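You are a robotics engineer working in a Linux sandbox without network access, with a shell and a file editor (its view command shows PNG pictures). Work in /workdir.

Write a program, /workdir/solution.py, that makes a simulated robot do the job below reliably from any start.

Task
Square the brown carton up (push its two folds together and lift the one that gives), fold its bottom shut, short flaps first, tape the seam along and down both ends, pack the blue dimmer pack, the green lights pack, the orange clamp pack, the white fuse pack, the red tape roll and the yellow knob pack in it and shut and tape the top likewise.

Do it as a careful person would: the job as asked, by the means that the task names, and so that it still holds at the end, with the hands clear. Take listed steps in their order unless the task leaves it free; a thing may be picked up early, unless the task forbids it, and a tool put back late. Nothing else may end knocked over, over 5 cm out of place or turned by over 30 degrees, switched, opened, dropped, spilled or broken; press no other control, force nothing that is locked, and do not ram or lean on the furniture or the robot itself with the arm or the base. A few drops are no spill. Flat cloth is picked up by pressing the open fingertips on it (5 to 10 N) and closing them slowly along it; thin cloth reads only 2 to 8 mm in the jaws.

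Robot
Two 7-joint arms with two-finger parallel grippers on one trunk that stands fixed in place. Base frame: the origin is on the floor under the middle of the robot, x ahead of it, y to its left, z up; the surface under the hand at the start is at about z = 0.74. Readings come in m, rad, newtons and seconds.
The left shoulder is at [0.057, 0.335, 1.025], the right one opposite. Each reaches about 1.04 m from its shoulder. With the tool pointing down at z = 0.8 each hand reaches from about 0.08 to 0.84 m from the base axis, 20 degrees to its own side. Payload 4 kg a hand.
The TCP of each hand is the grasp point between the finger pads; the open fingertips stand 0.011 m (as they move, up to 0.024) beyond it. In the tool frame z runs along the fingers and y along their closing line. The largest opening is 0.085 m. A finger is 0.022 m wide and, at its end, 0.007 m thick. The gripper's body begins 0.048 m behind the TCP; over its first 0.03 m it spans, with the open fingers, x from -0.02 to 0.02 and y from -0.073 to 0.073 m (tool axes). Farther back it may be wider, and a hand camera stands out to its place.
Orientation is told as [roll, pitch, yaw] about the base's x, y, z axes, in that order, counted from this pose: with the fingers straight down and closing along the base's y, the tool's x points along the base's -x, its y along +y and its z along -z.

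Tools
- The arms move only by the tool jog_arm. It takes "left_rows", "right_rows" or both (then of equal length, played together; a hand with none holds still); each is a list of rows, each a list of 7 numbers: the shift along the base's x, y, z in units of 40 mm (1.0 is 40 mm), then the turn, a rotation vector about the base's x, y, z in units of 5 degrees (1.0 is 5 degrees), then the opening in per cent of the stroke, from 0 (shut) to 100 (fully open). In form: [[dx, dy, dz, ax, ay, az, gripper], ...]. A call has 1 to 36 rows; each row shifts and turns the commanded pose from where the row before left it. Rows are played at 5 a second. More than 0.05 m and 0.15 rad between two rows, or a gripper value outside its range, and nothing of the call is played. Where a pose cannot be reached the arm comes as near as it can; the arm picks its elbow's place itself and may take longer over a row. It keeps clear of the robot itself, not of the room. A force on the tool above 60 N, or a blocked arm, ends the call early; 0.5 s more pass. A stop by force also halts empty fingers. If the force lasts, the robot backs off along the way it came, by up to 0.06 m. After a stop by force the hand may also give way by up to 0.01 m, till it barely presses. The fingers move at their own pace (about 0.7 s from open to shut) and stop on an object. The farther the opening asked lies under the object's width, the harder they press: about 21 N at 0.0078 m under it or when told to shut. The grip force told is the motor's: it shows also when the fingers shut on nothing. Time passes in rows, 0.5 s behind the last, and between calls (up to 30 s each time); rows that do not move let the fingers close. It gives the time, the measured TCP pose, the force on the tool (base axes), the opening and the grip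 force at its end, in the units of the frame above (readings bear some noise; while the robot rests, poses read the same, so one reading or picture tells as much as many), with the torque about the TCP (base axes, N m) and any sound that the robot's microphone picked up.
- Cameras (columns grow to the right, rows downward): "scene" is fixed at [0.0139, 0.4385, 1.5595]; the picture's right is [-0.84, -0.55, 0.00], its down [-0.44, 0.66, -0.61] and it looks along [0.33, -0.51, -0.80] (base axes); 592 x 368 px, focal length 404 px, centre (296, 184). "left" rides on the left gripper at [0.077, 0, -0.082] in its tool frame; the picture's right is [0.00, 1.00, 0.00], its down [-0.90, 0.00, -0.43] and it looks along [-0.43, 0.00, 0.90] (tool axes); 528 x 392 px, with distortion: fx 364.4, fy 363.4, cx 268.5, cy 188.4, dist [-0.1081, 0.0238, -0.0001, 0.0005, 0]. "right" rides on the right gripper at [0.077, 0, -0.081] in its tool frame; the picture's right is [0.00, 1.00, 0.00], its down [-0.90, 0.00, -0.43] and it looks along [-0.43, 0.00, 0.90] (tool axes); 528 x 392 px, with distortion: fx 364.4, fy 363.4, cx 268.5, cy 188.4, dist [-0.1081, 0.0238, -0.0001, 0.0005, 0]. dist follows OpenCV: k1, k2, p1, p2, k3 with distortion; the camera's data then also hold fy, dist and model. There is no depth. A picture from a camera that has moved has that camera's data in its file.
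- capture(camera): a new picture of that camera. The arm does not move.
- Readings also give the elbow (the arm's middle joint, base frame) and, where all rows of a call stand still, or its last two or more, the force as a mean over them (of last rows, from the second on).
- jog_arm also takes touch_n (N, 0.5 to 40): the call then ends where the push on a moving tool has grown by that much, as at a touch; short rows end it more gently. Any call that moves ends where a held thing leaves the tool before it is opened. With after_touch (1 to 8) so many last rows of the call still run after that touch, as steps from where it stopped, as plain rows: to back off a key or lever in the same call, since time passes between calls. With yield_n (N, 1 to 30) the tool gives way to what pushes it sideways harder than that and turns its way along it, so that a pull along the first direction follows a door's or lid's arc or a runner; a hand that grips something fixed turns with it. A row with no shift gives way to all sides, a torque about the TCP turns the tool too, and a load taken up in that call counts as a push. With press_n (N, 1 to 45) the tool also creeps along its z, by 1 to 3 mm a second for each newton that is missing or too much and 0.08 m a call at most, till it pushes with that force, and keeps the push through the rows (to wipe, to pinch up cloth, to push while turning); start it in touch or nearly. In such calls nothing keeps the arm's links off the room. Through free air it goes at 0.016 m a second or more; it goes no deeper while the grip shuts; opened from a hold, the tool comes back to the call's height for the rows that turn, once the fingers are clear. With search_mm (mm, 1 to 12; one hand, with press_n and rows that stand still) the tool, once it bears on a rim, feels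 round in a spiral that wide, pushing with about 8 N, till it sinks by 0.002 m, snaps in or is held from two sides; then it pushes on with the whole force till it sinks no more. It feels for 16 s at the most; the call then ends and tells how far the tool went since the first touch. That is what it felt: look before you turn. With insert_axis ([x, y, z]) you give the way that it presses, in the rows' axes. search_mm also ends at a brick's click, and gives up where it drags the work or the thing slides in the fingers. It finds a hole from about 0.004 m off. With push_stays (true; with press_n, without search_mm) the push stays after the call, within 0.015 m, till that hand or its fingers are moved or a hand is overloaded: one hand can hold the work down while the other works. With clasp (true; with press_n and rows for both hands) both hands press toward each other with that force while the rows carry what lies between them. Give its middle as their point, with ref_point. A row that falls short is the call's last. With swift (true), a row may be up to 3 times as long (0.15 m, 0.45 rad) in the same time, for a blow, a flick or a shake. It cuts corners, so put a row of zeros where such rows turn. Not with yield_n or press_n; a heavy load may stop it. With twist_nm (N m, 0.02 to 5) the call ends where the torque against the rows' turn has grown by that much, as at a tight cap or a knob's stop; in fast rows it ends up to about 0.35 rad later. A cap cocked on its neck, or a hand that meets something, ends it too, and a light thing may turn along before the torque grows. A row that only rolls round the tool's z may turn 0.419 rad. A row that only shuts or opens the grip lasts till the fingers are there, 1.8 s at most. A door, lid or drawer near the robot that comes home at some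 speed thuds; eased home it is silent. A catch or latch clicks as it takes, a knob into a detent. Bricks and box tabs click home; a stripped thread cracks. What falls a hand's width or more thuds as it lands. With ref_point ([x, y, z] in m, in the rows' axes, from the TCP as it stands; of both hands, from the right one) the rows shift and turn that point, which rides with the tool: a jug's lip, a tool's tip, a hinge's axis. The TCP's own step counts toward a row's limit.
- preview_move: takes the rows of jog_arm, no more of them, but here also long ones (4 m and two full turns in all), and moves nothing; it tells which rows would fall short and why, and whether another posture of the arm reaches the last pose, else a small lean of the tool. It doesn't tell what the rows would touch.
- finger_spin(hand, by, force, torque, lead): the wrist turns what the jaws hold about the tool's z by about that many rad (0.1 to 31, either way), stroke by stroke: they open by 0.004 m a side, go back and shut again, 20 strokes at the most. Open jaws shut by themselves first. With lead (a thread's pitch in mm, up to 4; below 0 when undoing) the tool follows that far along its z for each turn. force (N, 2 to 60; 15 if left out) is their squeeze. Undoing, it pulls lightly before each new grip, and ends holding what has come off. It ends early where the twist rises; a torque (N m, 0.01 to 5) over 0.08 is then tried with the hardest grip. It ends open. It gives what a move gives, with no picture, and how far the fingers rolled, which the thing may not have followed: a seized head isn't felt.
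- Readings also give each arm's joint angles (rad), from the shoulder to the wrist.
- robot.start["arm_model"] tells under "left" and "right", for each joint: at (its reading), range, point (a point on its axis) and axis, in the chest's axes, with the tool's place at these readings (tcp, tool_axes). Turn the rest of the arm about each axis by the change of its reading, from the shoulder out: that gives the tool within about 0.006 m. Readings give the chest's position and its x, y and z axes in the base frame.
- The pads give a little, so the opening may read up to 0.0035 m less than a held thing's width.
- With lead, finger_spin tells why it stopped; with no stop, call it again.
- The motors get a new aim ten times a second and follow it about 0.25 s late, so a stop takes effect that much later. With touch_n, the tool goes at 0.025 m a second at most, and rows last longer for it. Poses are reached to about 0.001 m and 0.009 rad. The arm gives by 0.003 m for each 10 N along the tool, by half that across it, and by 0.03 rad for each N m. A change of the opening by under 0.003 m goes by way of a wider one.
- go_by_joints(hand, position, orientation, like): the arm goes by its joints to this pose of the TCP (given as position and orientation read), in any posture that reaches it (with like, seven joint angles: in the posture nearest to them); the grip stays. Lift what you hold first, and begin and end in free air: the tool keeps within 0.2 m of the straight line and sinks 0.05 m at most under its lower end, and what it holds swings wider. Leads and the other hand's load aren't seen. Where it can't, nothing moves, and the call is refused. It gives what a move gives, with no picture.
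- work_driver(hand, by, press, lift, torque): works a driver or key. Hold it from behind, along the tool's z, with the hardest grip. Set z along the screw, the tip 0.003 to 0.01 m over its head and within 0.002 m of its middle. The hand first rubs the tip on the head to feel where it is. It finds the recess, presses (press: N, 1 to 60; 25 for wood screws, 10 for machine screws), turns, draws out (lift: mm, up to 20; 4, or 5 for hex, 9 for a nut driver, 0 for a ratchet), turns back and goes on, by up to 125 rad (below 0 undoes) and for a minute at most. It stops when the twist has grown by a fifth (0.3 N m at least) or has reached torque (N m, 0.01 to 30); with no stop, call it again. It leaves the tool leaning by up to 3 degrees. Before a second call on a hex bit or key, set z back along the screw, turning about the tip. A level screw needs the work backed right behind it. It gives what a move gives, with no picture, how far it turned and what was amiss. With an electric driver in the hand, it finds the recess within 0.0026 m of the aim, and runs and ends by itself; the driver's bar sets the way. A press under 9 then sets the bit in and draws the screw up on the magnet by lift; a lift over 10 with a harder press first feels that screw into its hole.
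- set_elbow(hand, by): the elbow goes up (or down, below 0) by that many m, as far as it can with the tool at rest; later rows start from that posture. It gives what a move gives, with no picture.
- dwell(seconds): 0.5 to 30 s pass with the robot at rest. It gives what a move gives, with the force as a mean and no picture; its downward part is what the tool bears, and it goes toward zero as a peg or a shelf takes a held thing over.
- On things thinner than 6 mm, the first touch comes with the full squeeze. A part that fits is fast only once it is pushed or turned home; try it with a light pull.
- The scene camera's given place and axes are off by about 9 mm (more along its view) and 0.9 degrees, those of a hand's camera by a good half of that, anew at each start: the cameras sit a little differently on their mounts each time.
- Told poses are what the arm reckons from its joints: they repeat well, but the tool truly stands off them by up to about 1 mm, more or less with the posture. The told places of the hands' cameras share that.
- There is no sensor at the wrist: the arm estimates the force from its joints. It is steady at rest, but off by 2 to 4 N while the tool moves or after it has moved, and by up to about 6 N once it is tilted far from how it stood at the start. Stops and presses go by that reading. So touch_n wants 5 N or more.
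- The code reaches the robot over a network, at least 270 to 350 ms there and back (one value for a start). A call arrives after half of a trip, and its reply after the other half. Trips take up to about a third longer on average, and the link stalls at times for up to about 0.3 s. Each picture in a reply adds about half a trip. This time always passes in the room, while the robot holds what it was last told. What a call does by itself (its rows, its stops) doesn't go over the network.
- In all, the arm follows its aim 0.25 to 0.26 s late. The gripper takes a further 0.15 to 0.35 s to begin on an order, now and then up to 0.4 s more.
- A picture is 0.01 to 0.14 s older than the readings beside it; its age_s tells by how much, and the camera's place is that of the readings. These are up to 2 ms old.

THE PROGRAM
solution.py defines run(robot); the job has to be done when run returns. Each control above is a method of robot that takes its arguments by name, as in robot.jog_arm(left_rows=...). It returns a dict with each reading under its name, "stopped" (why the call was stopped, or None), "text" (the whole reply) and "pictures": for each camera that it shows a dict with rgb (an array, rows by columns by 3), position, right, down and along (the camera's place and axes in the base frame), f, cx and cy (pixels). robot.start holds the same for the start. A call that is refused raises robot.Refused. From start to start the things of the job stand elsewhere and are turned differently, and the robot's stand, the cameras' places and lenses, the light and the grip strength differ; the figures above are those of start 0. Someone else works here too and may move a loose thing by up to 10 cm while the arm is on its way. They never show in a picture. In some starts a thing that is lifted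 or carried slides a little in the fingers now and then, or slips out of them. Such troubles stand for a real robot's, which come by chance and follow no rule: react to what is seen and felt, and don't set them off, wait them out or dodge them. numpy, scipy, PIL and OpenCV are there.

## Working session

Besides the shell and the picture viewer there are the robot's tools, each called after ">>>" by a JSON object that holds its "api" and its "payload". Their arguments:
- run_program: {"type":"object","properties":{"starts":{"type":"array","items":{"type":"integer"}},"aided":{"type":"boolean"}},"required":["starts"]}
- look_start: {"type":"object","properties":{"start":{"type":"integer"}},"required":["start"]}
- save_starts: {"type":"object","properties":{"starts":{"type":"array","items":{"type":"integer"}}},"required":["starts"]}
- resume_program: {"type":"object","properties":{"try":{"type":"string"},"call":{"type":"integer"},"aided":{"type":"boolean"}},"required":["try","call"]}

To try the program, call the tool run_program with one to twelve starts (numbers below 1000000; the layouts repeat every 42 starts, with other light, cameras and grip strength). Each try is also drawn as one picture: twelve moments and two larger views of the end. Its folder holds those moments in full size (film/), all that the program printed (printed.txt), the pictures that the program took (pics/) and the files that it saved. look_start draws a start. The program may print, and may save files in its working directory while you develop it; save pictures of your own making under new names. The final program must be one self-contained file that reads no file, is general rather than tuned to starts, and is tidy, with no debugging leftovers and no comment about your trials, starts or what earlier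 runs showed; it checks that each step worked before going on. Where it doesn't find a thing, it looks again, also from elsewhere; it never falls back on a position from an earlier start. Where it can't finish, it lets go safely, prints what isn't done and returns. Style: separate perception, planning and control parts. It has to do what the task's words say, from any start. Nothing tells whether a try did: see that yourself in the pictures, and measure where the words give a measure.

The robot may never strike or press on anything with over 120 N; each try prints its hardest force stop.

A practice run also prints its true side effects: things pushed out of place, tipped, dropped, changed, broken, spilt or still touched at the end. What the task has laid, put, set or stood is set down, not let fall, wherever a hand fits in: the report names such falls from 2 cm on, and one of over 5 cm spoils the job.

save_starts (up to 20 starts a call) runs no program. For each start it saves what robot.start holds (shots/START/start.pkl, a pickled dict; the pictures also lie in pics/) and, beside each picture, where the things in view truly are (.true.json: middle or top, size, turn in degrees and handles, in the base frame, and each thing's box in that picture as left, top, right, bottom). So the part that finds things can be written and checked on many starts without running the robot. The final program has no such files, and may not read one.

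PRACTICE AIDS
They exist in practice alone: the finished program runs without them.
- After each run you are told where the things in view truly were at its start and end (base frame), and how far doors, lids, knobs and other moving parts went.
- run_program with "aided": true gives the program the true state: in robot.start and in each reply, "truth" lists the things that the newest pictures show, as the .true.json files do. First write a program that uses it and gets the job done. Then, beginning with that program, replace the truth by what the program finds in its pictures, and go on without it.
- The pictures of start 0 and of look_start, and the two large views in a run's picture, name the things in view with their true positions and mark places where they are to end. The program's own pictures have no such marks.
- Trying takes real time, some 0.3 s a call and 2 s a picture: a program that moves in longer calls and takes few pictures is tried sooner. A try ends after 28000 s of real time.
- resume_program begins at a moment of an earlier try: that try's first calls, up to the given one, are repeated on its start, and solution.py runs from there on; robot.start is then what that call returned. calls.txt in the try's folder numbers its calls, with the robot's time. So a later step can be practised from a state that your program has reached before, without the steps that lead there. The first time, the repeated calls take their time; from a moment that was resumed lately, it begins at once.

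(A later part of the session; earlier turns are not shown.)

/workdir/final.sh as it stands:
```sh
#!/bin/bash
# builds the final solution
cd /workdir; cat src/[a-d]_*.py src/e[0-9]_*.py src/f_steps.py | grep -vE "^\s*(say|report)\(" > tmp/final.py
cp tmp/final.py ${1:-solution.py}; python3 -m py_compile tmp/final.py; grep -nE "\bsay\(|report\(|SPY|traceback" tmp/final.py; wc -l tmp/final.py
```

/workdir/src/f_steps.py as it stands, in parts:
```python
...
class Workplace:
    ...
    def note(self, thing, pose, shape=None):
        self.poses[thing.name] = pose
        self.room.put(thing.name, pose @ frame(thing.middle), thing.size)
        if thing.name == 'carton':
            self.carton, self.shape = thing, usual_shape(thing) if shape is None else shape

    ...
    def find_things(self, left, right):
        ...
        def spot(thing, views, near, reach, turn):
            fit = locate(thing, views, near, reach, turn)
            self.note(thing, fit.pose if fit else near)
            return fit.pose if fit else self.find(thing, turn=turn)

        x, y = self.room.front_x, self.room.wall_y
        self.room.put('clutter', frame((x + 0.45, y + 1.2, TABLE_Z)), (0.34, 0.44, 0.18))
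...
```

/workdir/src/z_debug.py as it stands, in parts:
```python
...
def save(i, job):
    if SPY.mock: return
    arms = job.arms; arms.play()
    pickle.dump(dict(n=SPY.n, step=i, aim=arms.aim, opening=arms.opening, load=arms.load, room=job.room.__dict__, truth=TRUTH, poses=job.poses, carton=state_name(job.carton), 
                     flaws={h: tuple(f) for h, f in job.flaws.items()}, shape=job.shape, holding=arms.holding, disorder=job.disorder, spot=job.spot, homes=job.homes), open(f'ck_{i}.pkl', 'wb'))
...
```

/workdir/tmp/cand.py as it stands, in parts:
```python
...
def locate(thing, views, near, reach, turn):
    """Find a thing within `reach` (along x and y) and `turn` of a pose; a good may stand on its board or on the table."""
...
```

>>> {"api": "run_program", "payload": {"starts": [283,296,297,299,304,309,313,319,320,325,330,334]}}

```text
start 283: the program ran to its end; ended at 1097 s after 351 calls; force stops 0; side effects: none; picture: runs/081_start283/film.png
truly, at the start (base frame, m): brown carton middle [0.341, -0.068, 0.742], turned -100.0 degrees; blue dimmer pack middle [0.48, 0.241, 0.771], turned -89.0 degrees; brown carton inside top [0.297, -0.06, 0.813], turned -100.0 degrees; green lights pack middle [0.479, 0.135, 0.771], turned -93.0 degrees; white fuse pack middle [0.379, 0.136, 0.762], turned -87.0 degrees; yellow knob pack middle [0.281, 0.137, 0.765], turned -95.0 degrees; carton leaflet middle [0.654, -0.159, 0.873], turned -93.0 degrees; blue t-shirt middle [0.652, 0.433, 0.788], its own corners (two of the hem, then the upper outer ends) [[0.644, 0.528, 0.748], [0.671, 0.423, 0.746], [0.523, 0.514, 0.756], [0.712, 0.503, 0.745]], the middle of its top edge [0.62, 0.323, 0.748], 12% lying open; grey laundry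 basket middle [0.63, 0.425, 0.785], turned -180.0 degrees; brown carton left top flap middle [0.427, -0.053, 0.748], turned to 0.0 degrees (shut 90.0, open 0.0); brown carton front top flap middle [0.425, -0.084, 0.742], turned to 0.0 degrees (shut 90.0, open 0.0); goods board middle [0.379, 0.19, 0.745], turned -91.0 degrees; brown carton back top flap middle [0.4, -0.221, 0.751], turned to 0.0 degrees (shut 90.0, open 0.0); brown carton left wall middle [0.346, -0.039, 0.748], turned to 2.0 degrees (shut 90.0, open 0.0); brown carton back wall middle [0.315, -0.206, 0.751], turned to 178.0 degrees (shut 90.0, open 0.0); brown carton left bottom flap middle [0.265, -0.024, 0.748], turned to 0.0 degrees (shut 90.0, open 0.0)
truly, at the end (base frame, m): brown carton middle [0.362, -0.048, 0.792], turned 50.0 degrees; blue tape gun middle [0.392, -0.501, 0.769], turned -2.0 degrees; goods board middle [0.379, 0.19, 0.745], turned -91.0 degrees; blue t-shirt middle [0.652, 0.433, 0.788], its own corners (two of the hem, then the upper outer ends) [[0.644, 0.528, 0.748], [0.671, 0.423, 0.746], [0.523, 0.514, 0.756], [0.712, 0.503, 0.745]], the middle of its top edge [0.62, 0.323, 0.748], 12% lying open; grey laundry basket middle [0.63, 0.425, 0.785], turned -180.0 degrees
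truly, parts that move: brown carton left top flap turns from 90 (shut) to 0 (open) degrees: 0 at the start, 0 to 106.8 on the way, 90 at the end; brown carton front top flap turns from 90 (shut) to 0 (open) degrees: 0 at the start, -19.3 to 90.3 on the way, 90.3 at the end; brown carton back top flap turns from 90 (shut) to 0 (open) degrees: 0 at the start, -21.2 to 90.4 on the way, 90.2 at the end; brown carton left wall turns from 90 (shut) to 0 (open) degrees: 2 at the start, 2 to 134.1 on the way, 89.3 at the end; brown carton back wall turns from 90 (shut) to 0 (open) degrees: 178 at the start, 45.9 to 178 on the way, 90.7 at the end; brown carton left bottom flap turns from 90 (shut) to 0 (open) degrees: 0 at the start, 0 to 150.1 on the way, 89.7 at the end; brown carton front bottom flap turns from 90 (shut) to 0 (open) degrees: 0 at the start, -20.7 to 90.4 on the way, 90 at the end; brown carton back bottom flap turns from 90 (shut) to 0 (open) degrees: 0 at the start, -21.6 to 90.3 on the way, 90 at the end
Trying again to pack the green lights pack: the left hand has lost its hold.
The carton is packed, shut and taped.

start 296: the program ran to its end; ended at 1322 s after 424 calls; force stops 0; side effects: none; picture: runs/081_start296/film.png
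truly, at the start (base frame, m): brown carton middle [0.528, -0.141, 0.742], turned -86.0 degrees; blue dimmer pack middle [0.577, 0.14, 0.771], turned -87.0 degrees; brown carton inside top [0.483, -0.144, 0.813], turned -86.0 degrees; green lights pack middle [0.578, 0.034, 0.771], turned -91.0 degrees; orange clamp pack middle [0.477, 0.139, 0.766], turned -92.0 degrees; white fuse pack middle [0.478, 0.033, 0.762], turned -85.0 degrees; red tape roll middle [0.379, 0.137, 0.76], turned -89.0 degrees; yellow knob pack middle [0.38, 0.031, 0.765], turned -93.0 degrees; brown carton back bottom flap middle [0.451, -0.287, 0.751], turned to 0.0 degrees (shut 90.0, open 0.0); brown carton back wall middle [0.537, -0.281, 0.751], turned to 178.0 degrees (shut 90.0, open 0.0); brown carton right bottom flap middle [0.457, -0.317, 0.744], turned to -0.0 degrees (shut 90.0, open 0.0); brown carton right wall middle [0.539, -0.311, 0.744], turned to 2.0 degrees (shut 90.0, open 0.0); brown carton front bottom flap middle [0.442, -0.147, 0.742], turned to 0.0 degrees (shut 90.0, open 0.0); brown carton left bottom flap middle [0.444, -0.117, 0.748], turned to 0.0 degrees (shut 90.0, open 0.0); brown carton left wall middle [0.526, -0.111, 0.748], turned to 2.0 degrees (shut 90.0, open 0.0); brown carton back top flap middle [0.624, -0.275, 0.751], turned to 0.0 degrees (shut 90.0, open 0.0)
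truly, at the end (base frame, m): brown carton middle [0.434, -0.134, 0.792], turned 27.0 degrees; blue tape gun middle [0.512, -0.6, 0.769], turned 15.0 degrees; brown carton left top flap middle [0.408, -0.228, 0.839], turned to 90.0 degrees (shut 90.0, open 0.0)
truly, parts that move: brown carton back bottom flap turns from 90 (shut) to 0 (open) degrees: 0 at the start, -20.4 to 90.3 on the way, 90 at the end; brown carton back wall turns from 90 (shut) to 0 (open) degrees: 178 at the start, 45 to 178 on the way, 90.5 at the end; brown carton right bottom flap turns from 90 (shut) to 0 (open) degrees: -0 at the start, -0 to 162.2 on the way, 89.7 at the end; brown carton right wall turns from 90 (shut) to 0 (open) degrees: 2 at the start, 2 to 135 on the way, 89.5 at the end; brown carton front bottom flap turns from 90 (shut) to 0 (open) degrees: 0 at the start, -20.2 to 90.5 on the way, 90 at the end; brown carton left bottom flap turns from 90 (shut) to 0 (open) degrees: 0 at the start, 0 to 143.4 on the way, 89.7 at the end; brown carton left wall turns from 90 (shut) to 0 (open) degrees: 2 at the start, 2 to 135 on the way, 89.5 at the end; brown carton back top flap turns from 90 (shut) to 0 (open) degrees: 0 at the start, -18.5 to 90.3 on the way, 90.1 at the end
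Trying again to pack the blue dimmer pack: the fingers meet something on their way down.
Trying again to pack the white fuse pack: the left hand has lost its hold.
Trying again to pack the white fuse pack: the white fuse pack is not to be seen as it should be.
The carton is packed, shut and taped.

start 297: the simulator could not run this start; take another

start 299: the program ran to its end; ended at 1039 s after 331 calls; force stops 0; side effects: none; picture: runs/081_start299/film.png
truly, at the start (base frame, m): brown carton middle [0.35, -0.188, 0.742], turned -97.0 degrees; blue dimmer pack middle [0.49, 0.142, 0.771], turned -88.0 degrees; brown carton inside top [0.306, -0.182, 0.813], turned -97.0 degrees; green lights pack middle [0.49, 0.036, 0.771], turned -92.0 degrees; orange clamp pack middle [0.39, 0.142, 0.766], turned -93.0 degrees; white fuse pack middle [0.39, 0.036, 0.762], turned -86.0 degrees; red tape roll middle [0.292, 0.142, 0.76], turned -90.0 degrees; yellow knob pack middle [0.292, 0.036, 0.765], turned -94.0 degrees; goods board middle [0.39, 0.09, 0.745], turned -90.0 degrees; carton leaflet middle [0.669, -0.265, 0.873], turned -93.0 degrees; brown carton back top flap middle [0.418, -0.338, 0.751], turned to 0.0 degrees (shut 90.0, open 0.0); blue t-shirt middle [0.652, 0.333, 0.788], its own corners (two of the hem, then the upper outer ends) [[0.644, 0.428, 0.748], [0.671, 0.323, 0.746], [0.523, 0.414, 0.756], [0.712, 0.403, 0.745]], the middle of its top edge [0.62, 0.223, 0.748], 12% lying open; grey laundry basket middle [0.63, 0.325, 0.785], turned -180.0 degrees; brown carton front top flap middle [0.436, -0.199, 0.742], turned to 0.0 degrees (shut 90.0, open 0.0); brown carton left top flap middle [0.436, -0.169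, 0.748], turned to 0.0 degrees (shut 90.0, open 0.0); brown carton back wall middle [0.332, -0.327, 0.751], turned to 178.0 degrees (shut 90.0, open 0.0)
truly, at the end (base frame, m): brown carton middle [0.367, -0.144, 0.792], turned 45.0 degrees; blue tape gun middle [0.406, -0.593, 0.769], turned -1.0 degrees
truly, parts that move: brown carton back top flap turns from 90 (shut) to 0 (open) degrees: 0 at the start, -20.4 to 90.3 on the way, 90.1 at the end; brown carton front top flap turns from 90 (shut) to 0 (open) degrees: 0 at the start, -20.2 to 90.3 on the way, 90.3 at the end; brown carton left top flap turns from 90 (shut) to 0 (open) degrees: 0 at the start, 0 to 106.7 on the way, 90 at the end; brown carton back wall turns from 90 (shut) to 0 (open) degrees: 178 at the start, 45.9 to 178 on the way, 90 at the end; brown carton back bottom flap turns from 90 (shut) to 0 (open) degrees: 0 at the start, -21.1 to 90.4 on the way, 90 at the end; brown carton left wall turns from 90 (shut) to 0 (open) degrees: 2 at the start, 2 to 134.1 on the way, 90 at the end; brown carton left bottom flap turns from 90 (shut) to 0 (open) degrees: 0 at the start, 0 to 141.5 on the way, 89.7 at the end; brown carton front bottom flap turns from 90 (shut) to 0 (open) degrees: 0 at the start, -21.2 to 90.5 on the way, 90 at the end
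Trying again to pack the blue dimmer pack: the left hand has lost its hold.
The carton is packed, shut and taped.

start 304: the program ran to its end; ended at 1199 s after 386 calls; force stops 0; side effects: none; picture: runs/081_start304/film.png
truly, at the start (base frame, m): brown carton middle [0.357, -0.136, 0.742], turned -97.0 degrees; blue dimmer pack middle [0.501, 0.143, 0.771], turned -87.0 degrees; brown carton inside top [0.312, -0.13, 0.814], turned -97.0 degrees; green lights pack middle [0.504, 0.037, 0.771], turned -91.0 degrees; orange clamp pack middle [0.401, 0.141, 0.766], turned -92.0 degrees; white fuse pack middle [0.404, 0.035, 0.762], turned -85.0 degrees; red tape roll middle [0.303, 0.138, 0.76], turned -89.0 degrees; yellow knob pack middle [0.306, 0.032, 0.765], turned -93.0 degrees; carton leaflet middle [0.654, -0.248, 0.873], turned -89.0 degrees; brown carton back top flap middle [0.425, -0.285, 0.751], turned to 0.0 degrees (shut 90.0, open 0.0); brown carton back wall middle [0.339, -0.274, 0.751], turned to 178.0 degrees (shut 90.0, open 0.0); brown carton front top flap middle [0.442, -0.147, 0.742], turned to -0.0 degrees (shut 90.0, open 0.0); blue t-shirt middle [0.653, 0.333, 0.788], its own corners (two of the hem, then the upper outer ends) [[0.644, 0.427, 0.748], [0.672, 0.323, 0.746], [0.523, 0.413, 0.756], [0.712, 0.402, 0.745]], the middle of its top edge [0.62, 0.222, 0.748], 12% lying open; grey laundry basket middle [0.63, 0.325, 0.785], turned 180.0 degrees; goods board middle [0.402, 0.089, 0.745], turned -89.0 degrees; brown carton left top flap middle [0.442, -0.116, 0.748], turned to 0.0 degrees (shut 90.0, open 0.0)
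truly, at the end (base frame, m): brown carton middle [0.37, -0.142, 0.792], turned 47.0 degrees; blue tape gun middle [0.406, -0.562, 0.769], turned -6.0 degrees
truly, parts that move: brown carton back top flap turns from 90 (shut) to 0 (open) degrees: 0 at the start, -20.9 to 90.7 on the way, 90 at the end; brown carton back wall turns from 90 (shut) to 0 (open) degrees: 178 at the start, 45 to 178 on the way, 90.3 at the end; brown carton front top flap turns from 90 (shut) to 0 (open) degrees: -0 at the start, -20.6 to 90.3 on the way, 90.3 at the end; brown carton left top flap turns from 90 (shut) to 0 (open) degrees: 0 at the start, 0 to 106.7 on the way, 90 at the end; brown carton left wall turns from 90 (shut) to 0 (open) degrees: 2 at the start, 2 to 135 on the way, 89.7 at the end; brown carton back bottom flap turns from 90 (shut) to 0 (open) degrees: 0 at the start, -20.5 to 90.4 on the way, 90 at the end; brown carton left bottom flap turns from 90 (shut) to 0 (open) degrees: 0 at the start, 0 to 146.4 on the way, 89.7 at the end; brown carton front bottom flap turns from 90 (shut) to 0 (open) degrees: -0 at the start, -20.9 to 90.5 on the way, 90 at the end
Trying again to tape the bottom: the right hand has lost its hold.
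Trying again to tape the top: the tape does not lie along the seam.
The carton is packed, shut and taped.

start 309: the simulator could not run this start; take another

start 313: the program ran to its end; ended at 963 s after 324 calls; force stops 0; side effects: none; picture: runs/081_start313/film.png
truly, at the start (base frame, m): brown carton middle [0.37, -0.125, 0.742], turned -90.0 degrees; blue dimmer pack middle [0.49, 0.192, 0.771], turned -88.0 degrees; brown carton inside top [0.325, -0.125, 0.813], turned -90.0 degrees; green lights pack middle [0.49, 0.086, 0.771], turned -92.0 degrees; orange clamp pack middle [0.39, 0.192, 0.766], turned -93.0 degrees; white fuse pack middle [0.39, 0.086, 0.762], turned -86.0 degrees; red tape roll middle [0.292, 0.192, 0.76], turned -90.0 degrees; yellow knob pack middle [0.292, 0.086, 0.765], turned -94.0 degrees; carton leaflet middle [0.66, -0.195, 0.873], turned -90.0 degrees; brown carton back top flap middle [0.456, -0.265, 0.751], turned to 0.0 degrees (shut 90.0, open 0.0); brown carton back wall middle [0.37, -0.265, 0.751], turned to 178.0 degrees (shut 90.0, open 0.0); brown carton front top flap middle [0.456, -0.125, 0.742], turned to 0.0 degrees (shut 90.0, open 0.0); goods board middle [0.39, 0.14, 0.745], turned -90.0 degrees; brown carton left top flap middle [0.452, -0.095, 0.748], turned to 0.0 degrees (shut 90.0, open 0.0); blue t-shirt middle [0.652, 0.383, 0.788], its own corners (two of the hem, then the upper outer ends) [[0.644, 0.478, 0.748], [0.671, 0.373, 0.746], [0.523, 0.464, 0.756], [0.712, 0.453, 0.745]], the middle of its top edge [0.62, 0.273, 0.748], 12% lying open; grey laundry basket middle [0.63, 0.375, 0.785], turned -180.0 degrees
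truly, at the end (base frame, m): brown carton middle [0.363, -0.097, 0.792], turned 50.0 degrees; blue tape gun middle [0.398, -0.523, 0.769], turned 0.0 degrees; blue t-shirt middle [0.652, 0.383, 0.788], its own corners (two of the hem, then the upper outer ends) [[0.644, 0.478, 0.748], [0.671, 0.373, 0.746], [0.523, 0.464, 0.756], [0.712, 0.453, 0.745]], the middle of its top edge [0.62, 0.273, 0.748], 12% lying open
truly, parts that move: brown carton back top flap turns from 90 (shut) to 0 (open) degrees: 0 at the start, -20.8 to 90.3 on the way, 90.1 at the end; brown carton back wall turns from 90 (shut) to 0 (open) degrees: 178 at the start, 45 to 178 on the way, 90.9 at the end; brown carton front top flap turns from 90 (shut) to 0 (open) degrees: 0 at the start, -20.9 to 90.4 on the way, 90.3 at the end; brown carton left top flap turns from 90 (shut) to 0 (open) degrees: 0 at the start, 0 to 106.7 on the way, 90 at the end; brown carton back bottom flap turns from 90 (shut) to 0 (open) degrees: 0 at the start, -21 to 90.5 on the way, 90 at the end; brown carton left wall turns from 90 (shut) to 0 (open) degrees: 2 at the start, 2 to 135 on the way, 89.1 at the end; brown carton left bottom flap turns from 90 (shut) to 0 (open) degrees: 0 at the start, 0 to 146.7 on the way, 89.7 at the end; brown carton right bottom flap turns from 90 (shut) to 0 (open) degrees: -0 at the start, -0 to 156.4 on the way, 89.7 at the end
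Trying again to pack the blue dimmer pack: the left hand has lost its hold.
The carton is packed, shut and taped.

start 319: the program ran to its end; ended at 1107 s after 382 calls; force stops 0; side effects: none; picture: runs/081_start319/film.png
truly, at the start (base frame, m): brown carton middle [0.355, -0.198, 0.742], turned -89.0 degrees; blue dimmer pack middle [0.301, 0.25, 0.771], turned 4.0 degrees; brown carton inside top [0.31, -0.199, 0.813], turned -89.0 degrees; green lights pack middle [0.407, 0.254, 0.771], turned 0.0 degrees; orange clamp pack middle [0.305, 0.15, 0.766], turned -1.0 degrees; white fuse pack middle [0.411, 0.154, 0.762], turned 6.0 degrees; red tape roll middle [0.309, 0.052, 0.76], turned 2.0 degrees; yellow knob pack middle [0.415, 0.056, 0.765], turned -2.0 degrees; carton leaflet middle [0.653, -0.189, 0.873], turned -87.0 degrees; brown carton front top flap middle [0.441, -0.197, 0.742], turned to 0.0 degrees (shut 90.0, open 0.0); brown carton left top flap middle [0.437, -0.167, 0.748], turned to 0.0 degrees (shut 90.0, open 0.0); brown carton back top flap middle [0.444, -0.337, 0.751], turned to 0.0 degrees (shut 90.0, open 0.0); goods board middle [0.357, 0.152, 0.745], turned 2.0 degrees; brown carton left wall middle [0.354, -0.168, 0.748], turned to 2.0 degrees (shut 90.0, open 0.0); brown carton back wall middle [0.358, -0.338, 0.751], turned to 178.0 degrees (shut 90.0, open 0.0); brown carton left bottom flap middle [0.272, -0.17, 0.748], turned to 0.0 degrees (shut 90.0, open 0.0)
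truly, at the end (base frame, m): brown carton middle [0.361, -0.1, 0.792], turned 50.0 degrees; blue tape gun middle [0.396, -0.523, 0.769], turned 11.0 degrees; blue t-shirt middle [0.652, 0.383, 0.788], its own corners (two of the hem, then the upper outer ends) [[0.644, 0.478, 0.748], [0.671, 0.373, 0.746], [0.523, 0.464, 0.756], [0.712, 0.453, 0.745]], the middle of its top edge [0.62, 0.273, 0.748], 12% lying open
truly, parts that move: brown carton front top flap turns from 90 (shut) to 0 (open) degrees: 0 at the start, -20.5 to 90.4 on the way, 90.3 at the end; brown carton left top flap turns from 90 (shut) to 0 (open) degrees: 0 at the start, 0 to 106.7 on the way, 90 at the end; brown carton back top flap turns from 90 (shut) to 0 (open) degrees: 0 at the start, -20.1 to 90.3 on the way, 89.9 at the end; brown carton left wall turns from 90 (shut) to 0 (open) degrees: 2 at the start, 2 to 135 on the way, 88.7 at the end; brown carton back wall turns from 90 (shut) to 0 (open) degrees: 178 at the start, 45 to 178 on the way, 91.3 at the end; brown carton left bottom flap turns from 90 (shut) to 0 (open) degrees: 0 at the start, 0 to 160.8 on the way, 89.7 at the end; brown carton back bottom flap turns from 90 (shut) to 0 (open) degrees: 0 at the start, -21.5 to 90.5 on the way, 90 at the end; brown carton front bottom flap turns from 90 (shut) to 0 (open) degrees: 0 at the start, -21.1 to 90.7 on the way, 90 at the end
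Trying again to tape the top: the tape does not run down both ends.
The carton is packed, shut and taped.

start 320: the simulator could not run this start; take another

start 325: the simulator could not run this start; take another

start 330: the program ran to its end; ended at 950 s after 320 calls; force stops 0; side effects: none; picture: runs/081_start330/film.png
truly, at the start (base frame, m): brown carton middle [0.431, -0.108, 0.742], turned -100.0 degrees; blue dimmer pack middle [0.54, 0.192, 0.771], turned -88.0 degrees; brown carton inside top [0.387, -0.1, 0.813], turned -100.0 degrees; green lights pack middle [0.54, 0.086, 0.771], turned -92.0 degrees; orange clamp pack middle [0.44, 0.192, 0.766], turned -93.0 degrees; white fuse pack middle [0.44, 0.086, 0.762], turned -86.0 degrees; red tape roll middle [0.342, 0.192, 0.76], turned -90.0 degrees; yellow knob pack middle [0.342, 0.086, 0.765], turned -94.0 degrees; brown carton back top flap middle [0.491, -0.261, 0.751], turned to 0.0 degrees (shut 90.0, open 0.0); brown carton front top flap middle [0.516, -0.123, 0.742], turned to 0.0 degrees (shut 90.0, open 0.0); carton leaflet middle [0.719, -0.211, 0.873], turned -89.0 degrees; brown carton back wall middle [0.406, -0.245, 0.751], turned to 178.0 degrees (shut 90.0, open 0.0); brown carton left top flap middle [0.518, -0.093, 0.748], turned to 0.0 degrees (shut 90.0, open 0.0); brown carton left wall middle [0.437, -0.078, 0.748], turned to 2.0 degrees (shut 90.0, open 0.0); brown carton back bottom flap middle [0.321, -0.23, 0.751], turned to 0.0 degrees (shut 90.0, open 0.0); brown carton front bottom flap middle [0.346, -0.092, 0.742], turned to 0.0 degrees (shut 90.0, open 0.0)
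truly, at the end (base frame, m): brown carton middle [0.402, -0.09, 0.792], turned 45.0 degrees; blue tape gun middle [0.452, -0.545, 0.769], turned 9.0 degrees; goods board middle [0.44, 0.14, 0.745], turned -90.0 degrees
truly, parts that move: brown carton back top flap turns from 90 (shut) to 0 (open) degrees: 0 at the start, -18.9 to 90.3 on the way, 90 at the end; brown carton front top flap turns from 90 (shut) to 0 (open) degrees: 0 at the start, -20.3 to 90.4 on the way, 90.3 at the end; brown carton back wall turns from 90 (shut) to 0 (open) degrees: 178 at the start, 45 to 178 on the way, 89.8 at the end; brown carton left top flap turns from 90 (shut) to 0 (open) degrees: 0 at the start, 0 to 106.7 on the way, 90 at the end; brown carton left wall turns from 90 (shut) to 0 (open) degrees: 2 at the start, 2 to 135 on the way, 90.2 at the end; brown carton back bottom flap turns from 90 (shut) to 0 (open) degrees: 0 at the start, -19.5 to 90.4 on the way, 90 at the end; brown carton front bottom flap turns from 90 (shut) to 0 (open) degrees: 0 at the start, -21.2 to 90.5 on the way, 90 at the end; brown carton left bottom flap turns from 90 (shut) to 0 (open) degrees: 0 at the start, 0 to 163.5 on the way, 89.7 at the end
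The carton is packed, shut and taped.

start 334: the program did not end by itself; ended at 91 s after 33 calls; force stops 0; side effects: none; picture: runs/081_start334/film.png
truly, at the start (base frame, m): brown carton middle [0.42, -0.125, 0.742], turned -90.0 degrees; blue dimmer pack middle [0.54, 0.192, 0.771], turned -88.0 degrees; brown carton inside top [0.375, -0.125, 0.813], turned -90.0 degrees; green lights pack middle [0.54, 0.086, 0.771], turned -92.0 degrees; orange clamp pack middle [0.44, 0.192, 0.766], turned -93.0 degrees; white fuse pack middle [0.44, 0.086, 0.762], turned -86.0 degrees; red tape roll middle [0.342, 0.192, 0.76], turned -90.0 degrees; yellow knob pack middle [0.342, 0.086, 0.765], turned -94.0 degrees; goods board middle [0.44, 0.14, 0.745], turned -90.0 degrees; carton leaflet middle [0.71, -0.195, 0.873], turned -90.0 degrees; brown carton back top flap middle [0.506, -0.265, 0.751], turned to 0.0 degrees (shut 90.0, open 0.0); brown carton back wall middle [0.42, -0.265, 0.751], turned to 178.0 degrees (shut 90.0, open 0.0); brown carton front top flap middle [0.506, -0.125, 0.742], turned to 0.0 degrees (shut 90.0, open 0.0); brown carton left top flap middle [0.502, -0.095, 0.748], turned to 0.0 degrees (shut 90.0, open 0.0); brown carton left wall middle [0.42, -0.095, 0.748], turned to 2.0 degrees (shut 90.0, open 0.0); brown carton back bottom flap middle [0.334, -0.265, 0.751], turned to 0.0 degrees (shut 90.0, open 0.0)
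truly, at the end (base frame, m): brown carton middle [0.422, -0.247, 0.742], turned -90.0 degrees; blue dimmer pack middle [0.54, 0.192, 0.771], turned -88.0 degrees; green lights pack middle [0.54, 0.086, 0.771], turned -92.0 degrees; white fuse pack middle [0.44, 0.086, 0.762], turned -86.0 degrees; yellow knob pack middle [0.342, 0.086, 0.765], turned -94.0 degrees; brown carton back wall middle [0.422, -0.259, 0.885], turned to 95.1 degrees (shut 90.0, open 0.0); brown carton back top flap middle [0.508, -0.259, 0.885], turned to 0.0 degrees (shut 90.0, open 0.0); brown carton back bottom flap middle [0.336, -0.259, 0.885], turned to 0.0 degrees (shut 90.0, open 0.0); brown carton right wall middle [0.422, -0.355, 0.813], turned to 84.9 degrees (shut 90.0, open 0.0); brown carton right top flap middle [0.505, -0.355, 0.813], turned to -0.0 degrees (shut 90.0, open 0.0); brown carton right bottom flap middle [0.34, -0.355, 0.813], turned to -0.0 degrees (shut 90.0, open 0.0); brown carton left wall middle [0.422, -0.151, 0.814], turned to 84.9 degrees (shut 90.0, open 0.0); brown carton left top flap middle [0.504, -0.151, 0.814], turned to -0.0 degrees (shut 90.0, open 0.0); brown carton left bottom flap middle [0.34, -0.151, 0.814], turned to -0.0 degrees (shut 90.0, open 0.0); brown carton front top flap middle [0.508, -0.247, 0.742], turned to 0.1 degrees (shut 90.0, open 0.0); brown carton front bottom flap middle [0.336, -0.247, 0.742], turned to 0.1 degrees (shut 90.0, open 0.0)
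truly, parts that move: brown carton back top flap turns from 90 (shut) to 0 (open) degrees: 0 at the start, 0 to 0 on the way, 0 at the end; brown carton back wall turns from 90 (shut) to 0 (open) degrees: 178 at the start, 45 to 178 on the way, 95.1 at the end; brown carton front top flap turns from 90 (shut) to 0 (open) degrees: 0 at the start, 0 to 0.1 on the way, 0.1 at the end; brown carton left top flap turns from 90 (shut) to 0 (open) degrees: 0 at the start, 0 to 0 on the way, -0 at the end; brown carton left wall turns from 90 (shut) to 0 (open) degrees: 2 at the start, 2 to 135 on the way, 84.9 at the end; brown carton back bottom flap turns from 90 (shut) to 0 (open) degrees: 0 at the start, 0 to 0 on the way, 0 at the end; brown carton left bottom flap turns from 90 (shut) to 0 (open) degrees: 0 at the start, 0 to 0 on the way, -0 at the end; brown carton front bottom flap turns from 90 (shut) to 0 (open) degrees: 0 at the start, 0 to 0.1 on the way, 0.1 at the end
```

```bash
cd /workdir; ls -la runs/081_start334 runs/081_start297 2>&1 | head -30; cat runs/081_start334/printed.txt; tail -5 runs/081_start334/calls.txt; free -m; nproc; cat /sys/fs/cgroup/memory.max /sys/fs/cgroup/memory.events /sys/fs/cgroup/memory.peak 2>&1; df -h /workdir /tmp | cat; ps aux --sort=-rss | head -8 | cut -c1-180; du -sh runs
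```

```text
runs/081_start297:
total 148
drwxr-xr-x   4 agent agent   4096 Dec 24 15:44 .
drwxr-xr-x 207 agent agent  12288 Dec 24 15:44 ..
drwxr-xr-x   2 agent agent   4096 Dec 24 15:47 .link
drwxr-xr-x   2 agent agent   4096 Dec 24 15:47 pics
-rw-r--r--   1 agent agent      0 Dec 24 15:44 printed.txt
-rw-r--r--   1 agent agent 124418 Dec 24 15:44 solution.py

runs/081_start334:
total 1660
drwxr-xr-x   4 agent agent    4096 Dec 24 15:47 .
drwxr-xr-x 207 agent agent   12288 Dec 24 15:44 ..
-rw-r--r--   1 agent agent     579 Jan  1  1970 calls.txt
drwxr-xr-x   2 agent agent    4096 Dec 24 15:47 film
-rw-r--r--   1 agent agent 1543321 Jan  1  1970 film.png
drwxr-xr-x   2 agent agent    4096 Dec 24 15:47 pics
-rw-r--r--   1 agent agent       0 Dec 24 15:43 printed.txt
-rw-r--r--   1 agent agent  124418 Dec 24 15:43 solution.py
29 73.9 s jog_arm
30 81.9 s jog_arm
31 86.7 s jog_arm
32 90.1 s jog_arm
33 90.4 s capture
               total        used        free      shared  buff/cache   available
Mem:            3984         382        3558          13         279        3601
Swap:              0           0           0
2
cat: /sys/fs/cgroup/memory.max: No such file or directory
cat: /sys/fs/cgroup/memory.events: No such file or directory
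cat: /sys/fs/cgroup/memory.peak: No such file or directory
Filesystem      Size  Used Avail Use% Mounted on
/dev/vda        252G  5.2G   76G   7% /
/dev/vda        252G  5.2G   76G   7% /
USER       PID %CPU %MEM    VSZ   RSS TTY      STAT START   TIME COMMAND
root         1  0.3  0.4  69460 16380 ?        S<Ll Dec23   5:19 /process_api --firecracker-init --addr 0.0.0.0:2024 --max-ws-buffer-size 32768 --block-local-connections --log-vsoc
agent    20123  0.0  0.1   7112  4232 ?        R    16:25   0:00 ps aux --sort=-rss
agent    20110  0.0  0.0   6124  3376 ?        S    16:25   0:00 bash /dev/fd/3
agent    20125  0.0  0.0   7696  3376 ?        S    16:25   0:00 cut -c1-180
agent      444  0.0  0.0   6124  3368 ?        Ss   Dec23   0:01 bash /dev/fd/3
agent    20124  0.0  0.0   7696  3324 ?        S    16:25   0:00 head -8
3.6G	runs
```

View /workdir/runs/081_start334/film.png

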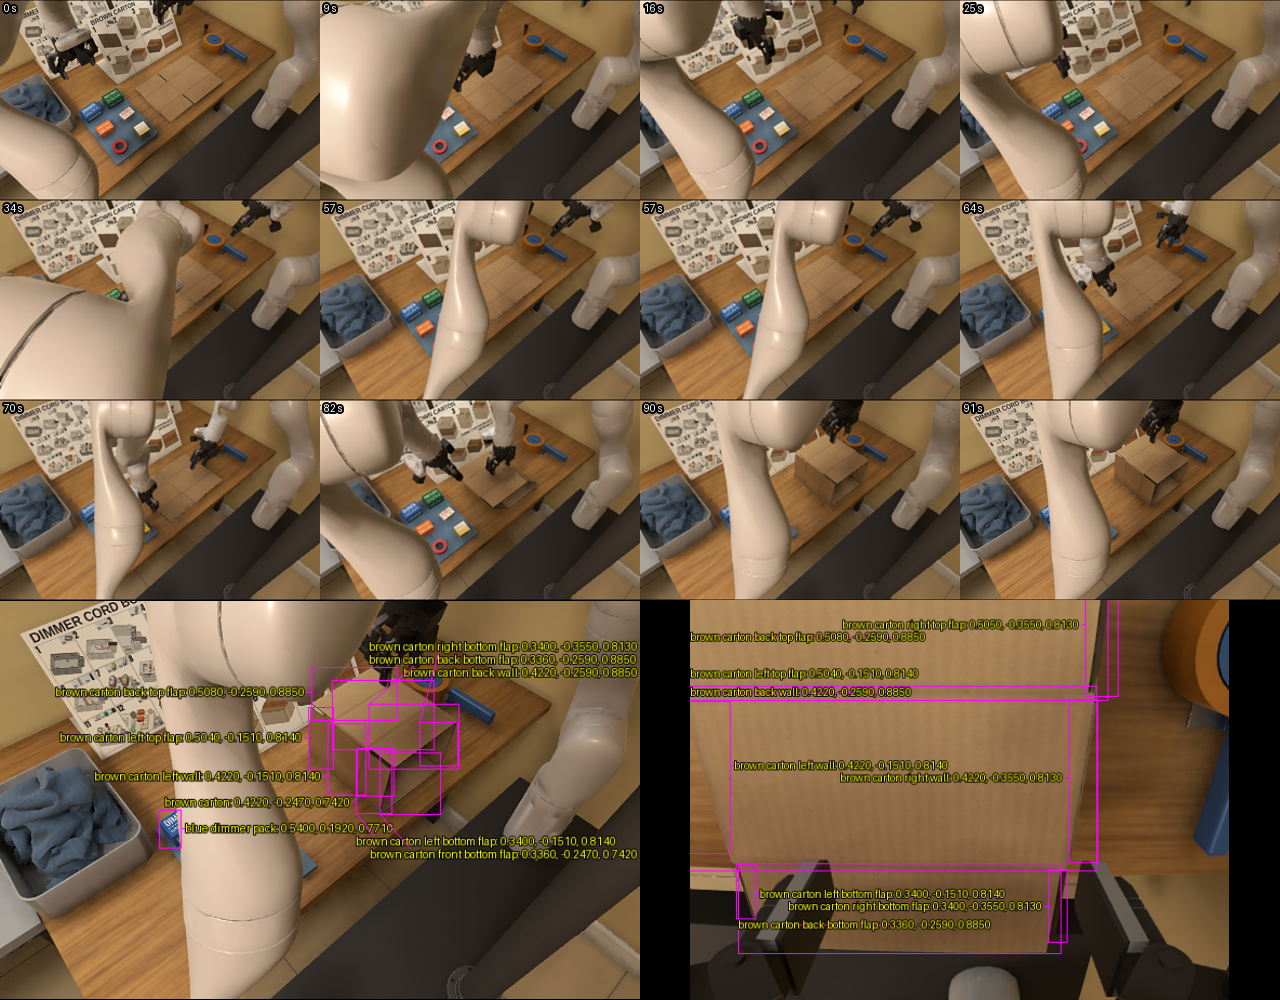

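```bash
cd /workdir && sed -n 64,135p src/e1_pictures.py; grep -n "maps" src/*.py | cut -c1-170
python3 - <<'E'
def sub(f,a,b):
    s=open(f).read(); assert s.count(a)==1,(f,a); open(f,'w').write(s.replace(a,b))
sub('src/f_steps.py','''            fit = locate(thing, views, near, reach, turn)
            self.note(thing, fit.pose if fit else near)
''','''            fit = locate(thing, views, near, reach, turn)
            for view in views:
                view.maps.clear()       # they take much memory
            self.note(thing, fit.pose if fit else near)
''')
E
./final.sh tmp/cand.py; SOL=tmp/cand.py OMP_NUM_THREADS=1 timeout 100 python3 tmp/mem.py
```

```text
    def index(self, u, v):
        """Where these pixels lie in a flattened map; those outside come to lie on its empty border."""
        rows, columns = self.clear.shape
        return np.clip(v + 0.5, 0, rows - 1).astype(np.int32) * columns + np.clip(u + 0.5, 0, columns - 1).astype(np.int32)

    def at(self, image, points):
        return image.ravel()[self.index(*self.pixels(points)[:2])]

    def halved(self):
        """The same at half the size, for things so near that their edges are soft."""
        view = copy.copy(self)
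        view.rgb, view.K, view.maps = cv2.pyrDown(self.rgb), np.diag([0.5, 0.5, 1]) @ self.K, {}
        view.clear = np.ascontiguousarray(self.clear[::2, ::2])
        view.clear[-1], view.clear[:, -1] = 0, 0
        return view

    def edges(self, slack):
        """For each bearing, by how many per cent an edge within `slack` px of a pixel stands out from its surroundings."""
        if 'edges' not in self.maps:
            r, g, b = np.moveaxis(np.log(self.rgb + np.float32(20)), -1, 0)
            image = np.dstack([(r + g + b) / 3, 1.5 * (r - g), 1.2 * (g - b)])
            answers = [norm(cv2.filter2D(image, -1, edge_kernel(180 * i / BEARINGS)), axis=2) for i in range(BEARINGS)]
            level = cv2.GaussianBlur(np.mean(answers, 0), (0, 0), 5)
            self.maps['edges'] = [np.uint8(100 * a * a / (a * a + (0.025 + 1.2 * level) ** 2) + 0.5) for a in answers]
        if slack not in self.maps:
            disc = cv2.getStructuringElement(cv2.MORPH_ELLIPSE, (2 * slack + 1,) * 2)
            wide = (cv2.GaussianBlur(np.float32(cv2.dilate(a, disc)), (0, 0), 0.6 + slack / 3) for a in self.maps['edges'])
            self.maps[slack] = np.array([np.int8(np.rint((a - cv2.blur(a, (31 + 4 * slack,) * 2)) * self.clear)) for a in wide])
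        return self.maps[slack]

    def chroma(self):
        """Each pixel's colour, apart from its brightness: how far toward red, and how far from blue toward green."""
        if 'chroma' not in self.maps:
            r, g, b = np.moveaxis(np.log(cv2.GaussianBlur(self.rgb, (0, 0), 0.8) + np.float32(6)), -1, 0)
            self.maps['chroma'] = np.float32([r - (g + b) / 2, 0.866 * (g - b)])
        return self.maps['chroma']

    def tint(self):
        """Each pixel's hue, and the strength of its colour."""
        x, y = self.chroma() - np.float32(self.white)[:, None, None]
        return atan2(y, x), np.hypot(x, y)

    def colour(self, name):
        """How much each pixel is of the colour named, from 0 to 1."""
        if name not in self.maps:
            hue, strength = self.tint()
            if name == 'white':
                like = np.clip(2 - strength / 0.12, 0, 1) * np.clip(self.rgb.mean(2) / 40 - 1.5, 0, 1)
            else:
                middle, scatter, dull, full = HUES[name]
                middle = middle + DRIFT.get(name, 0) * strength
                like = np.exp(-(wrap(hue - middle) / scatter) ** 2 / 2) * np.clip((strength - dull) / (full - dull), 0, 1)
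            self.maps[name] = np.float32(like * self.clear)
        return self.maps[name]

    def features(self):
        """Rays (camera frame) to marked points of the picture, and their descriptors."""
        if 'features' not in self.maps:
            finder = cv2.SIFT_create(1500, contrastThreshold=0.015, enable_precise_upscale=True)
            points, descriptors = finder.detectAndCompute(cv2.cvtColor(self.rgb, cv2.COLOR_RGB2GRAY), cv2.erode(self.clear, np.ones((9, 9))))
            rays = np.reshape([(*point.pt, 1) for point in points], (-1, 3)) @ inverse(self.K).T
            self.maps['features'] = rays / norm(rays, axis=1, keepdims=True), descriptors
        return self.maps['features']


def white_of(hand, views):
    """The chroma that white has for a hand's camera, by its views of the table."""
    return np.median(np.hstack([view.chroma()[:, (view.clear > 0) & (view.rgb.mean(2) > 60)] for view in views]), 1) - TINTS[hand]


def ray_miss(A, B, a, b):
    """By what angle (rad) the rays a of a camera at A and b of one at B fail to meet."""
src/e1_pictures.py:48:        self.pose, self.white, self.maps = self.told @ flaws.mount, flaws.white, {}
src/e1_pictures.py:75:        view.rgb, view.K, view.maps = cv2.pyrDown(self.rgb), np.diag([0.5, 0.5, 1]) @ self.K, {}
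src/e1_pictures.py:82:        if 'edges' not in self.maps:
src/e1_pictures.py:87:            self.maps['edges'] = [np.uint8(100 * a * a / (a * a + (0.025 + 1.2 * level) ** 2) + 0.5) for a in answers]
src/e1_pictures.py:88:        if slack not in self.maps:
src/e1_pictures.py:90:            wide = (cv2.GaussianBlur(np.float32(cv2.dilate(a, disc)), (0, 0), 0.6 + slack / 3) for a in self.maps['edges'])
src/e1_pictures.py:91:            self.maps[slack] = np.array([np.int8(np.rint((a - cv2.blur(a, (31 + 4 * slack,) * 2)) * self.clear)) for a in wide])
src/e1_pictures.py:92:        return self.maps[slack]
src/e1_pictures.py:96:        if 'chroma' not in self.maps:
src/e1_pictures.py:98:            self.maps['chroma'] = np.float32([r - (g + b) / 2, 0.866 * (g - b)])
src/e1_pictures.py:99:        return self.maps['chroma']
src/e1_pictures.py:108:        if name not in self.maps:
src/e1_pictures.py:116:            self.maps[name] = np.float32(like * self.clear)
src/e1_pictures.py:117:        return self.maps[name]
src/e1_pictures.py:121:        if 'features' not in self.maps:
src/e1_pictures.py:125:            self.maps['features'] = rays / norm(rays, axis=1, keepdims=True), descriptors
src/e1_pictures.py:126:        return self.maps['features']
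2441 tmp/final.py
import                 now  103 MB peak  103 MB  0.3s
views                  now  118 MB peak  118 MB  0.5s
mount                  now  160 MB peak  177 MB  1.2s
mount                  now  160 MB peak  182 MB  1.9s
table                  now  186 MB peak  196 MB  2.1s
leaflet                now  271 MB peak  271 MB  4.3s
       (array([ 0.56115, -0.15472,  0.74   ]), np.float64(0.45886))
carton                 now  350 MB peak  350 MB  9.9s
       (array([ 0.33865, -0.06764,  0.74   ]), np.float64(0.42929))
tape gun               now  262 MB peak  350 MB  12.5s
       (array([ 0.53978, -0.56285,  0.769  ]), np.float64(0.42299))
goods board            now  274 MB peak  350 MB  15.3s
       (array([0.379  , 0.18916, 0.74   ]), np.float64(0.49544))
blue dimmer pack       now  292 MB peak  350 MB  19.2s
       (array([0.479  , 0.24024, 0.771  ]), np.float64(0.36888))
green lights pack      now  292 MB peak  350 MB  23.1s
       (array([0.47686, 0.13473, 0.771  ]), np.float64(0.35223))
orange clamp pack      now  290 MB peak  350 MB  26.8s
       (array([0.3796 , 0.24087, 0.766  ]), np.float64(0.47101))
white fuse pack        now  282 MB peak  350 MB  30.3s
       (array([0.3784 , 0.13601, 0.762  ]), np.float64(0.54784))
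red tape roll          now  280 MB peak  350 MB  33.7s
       (array([0.28271, 0.24198, 0.7605 ]), np.float64(0.42886))
yellow knob pack       now  278 MB peak  350 MB  37.2s
       (array([0.28071, 0.13733, 0.765  ]), np.float64(0.48165))
carton                 now  232 MB peak  350 MB  38.9s
       (array([ 0.423 , -0.0718,  0.8605]), np.float64(0.43196))
approach               now  232 MB peak  350 MB  38.9s
```

```bash
cd /workdir && python3 - <<'E'
import glob,os
from PIL import Image,ImageDraw
W,H=264,196
rows=[('304',-16),('319',-14),('296',-34)]
ims=[]
for s,k in rows:
    ps=sorted(glob.glob('runs/081_start%s/pics/*.png'%s))
    sel=ps[-14:] if s!='296' else ps[-38:-10]
    ims+=sel
sheet=Image.new('RGB',(W*7,H*((len(ims)+6)//7)))
for j,p in enumerate(ims):
    im=Image.open(p).resize((W,H)); ImageDraw.Draw(im).text((4,4),p[9:].replace('pics/',''),fill=(255,255,0)); sheet.paste(im,((j%7)*W,(j//7)*H))
sheet.save('tmp/allpics.png')
E
```

```text
(no output)
```

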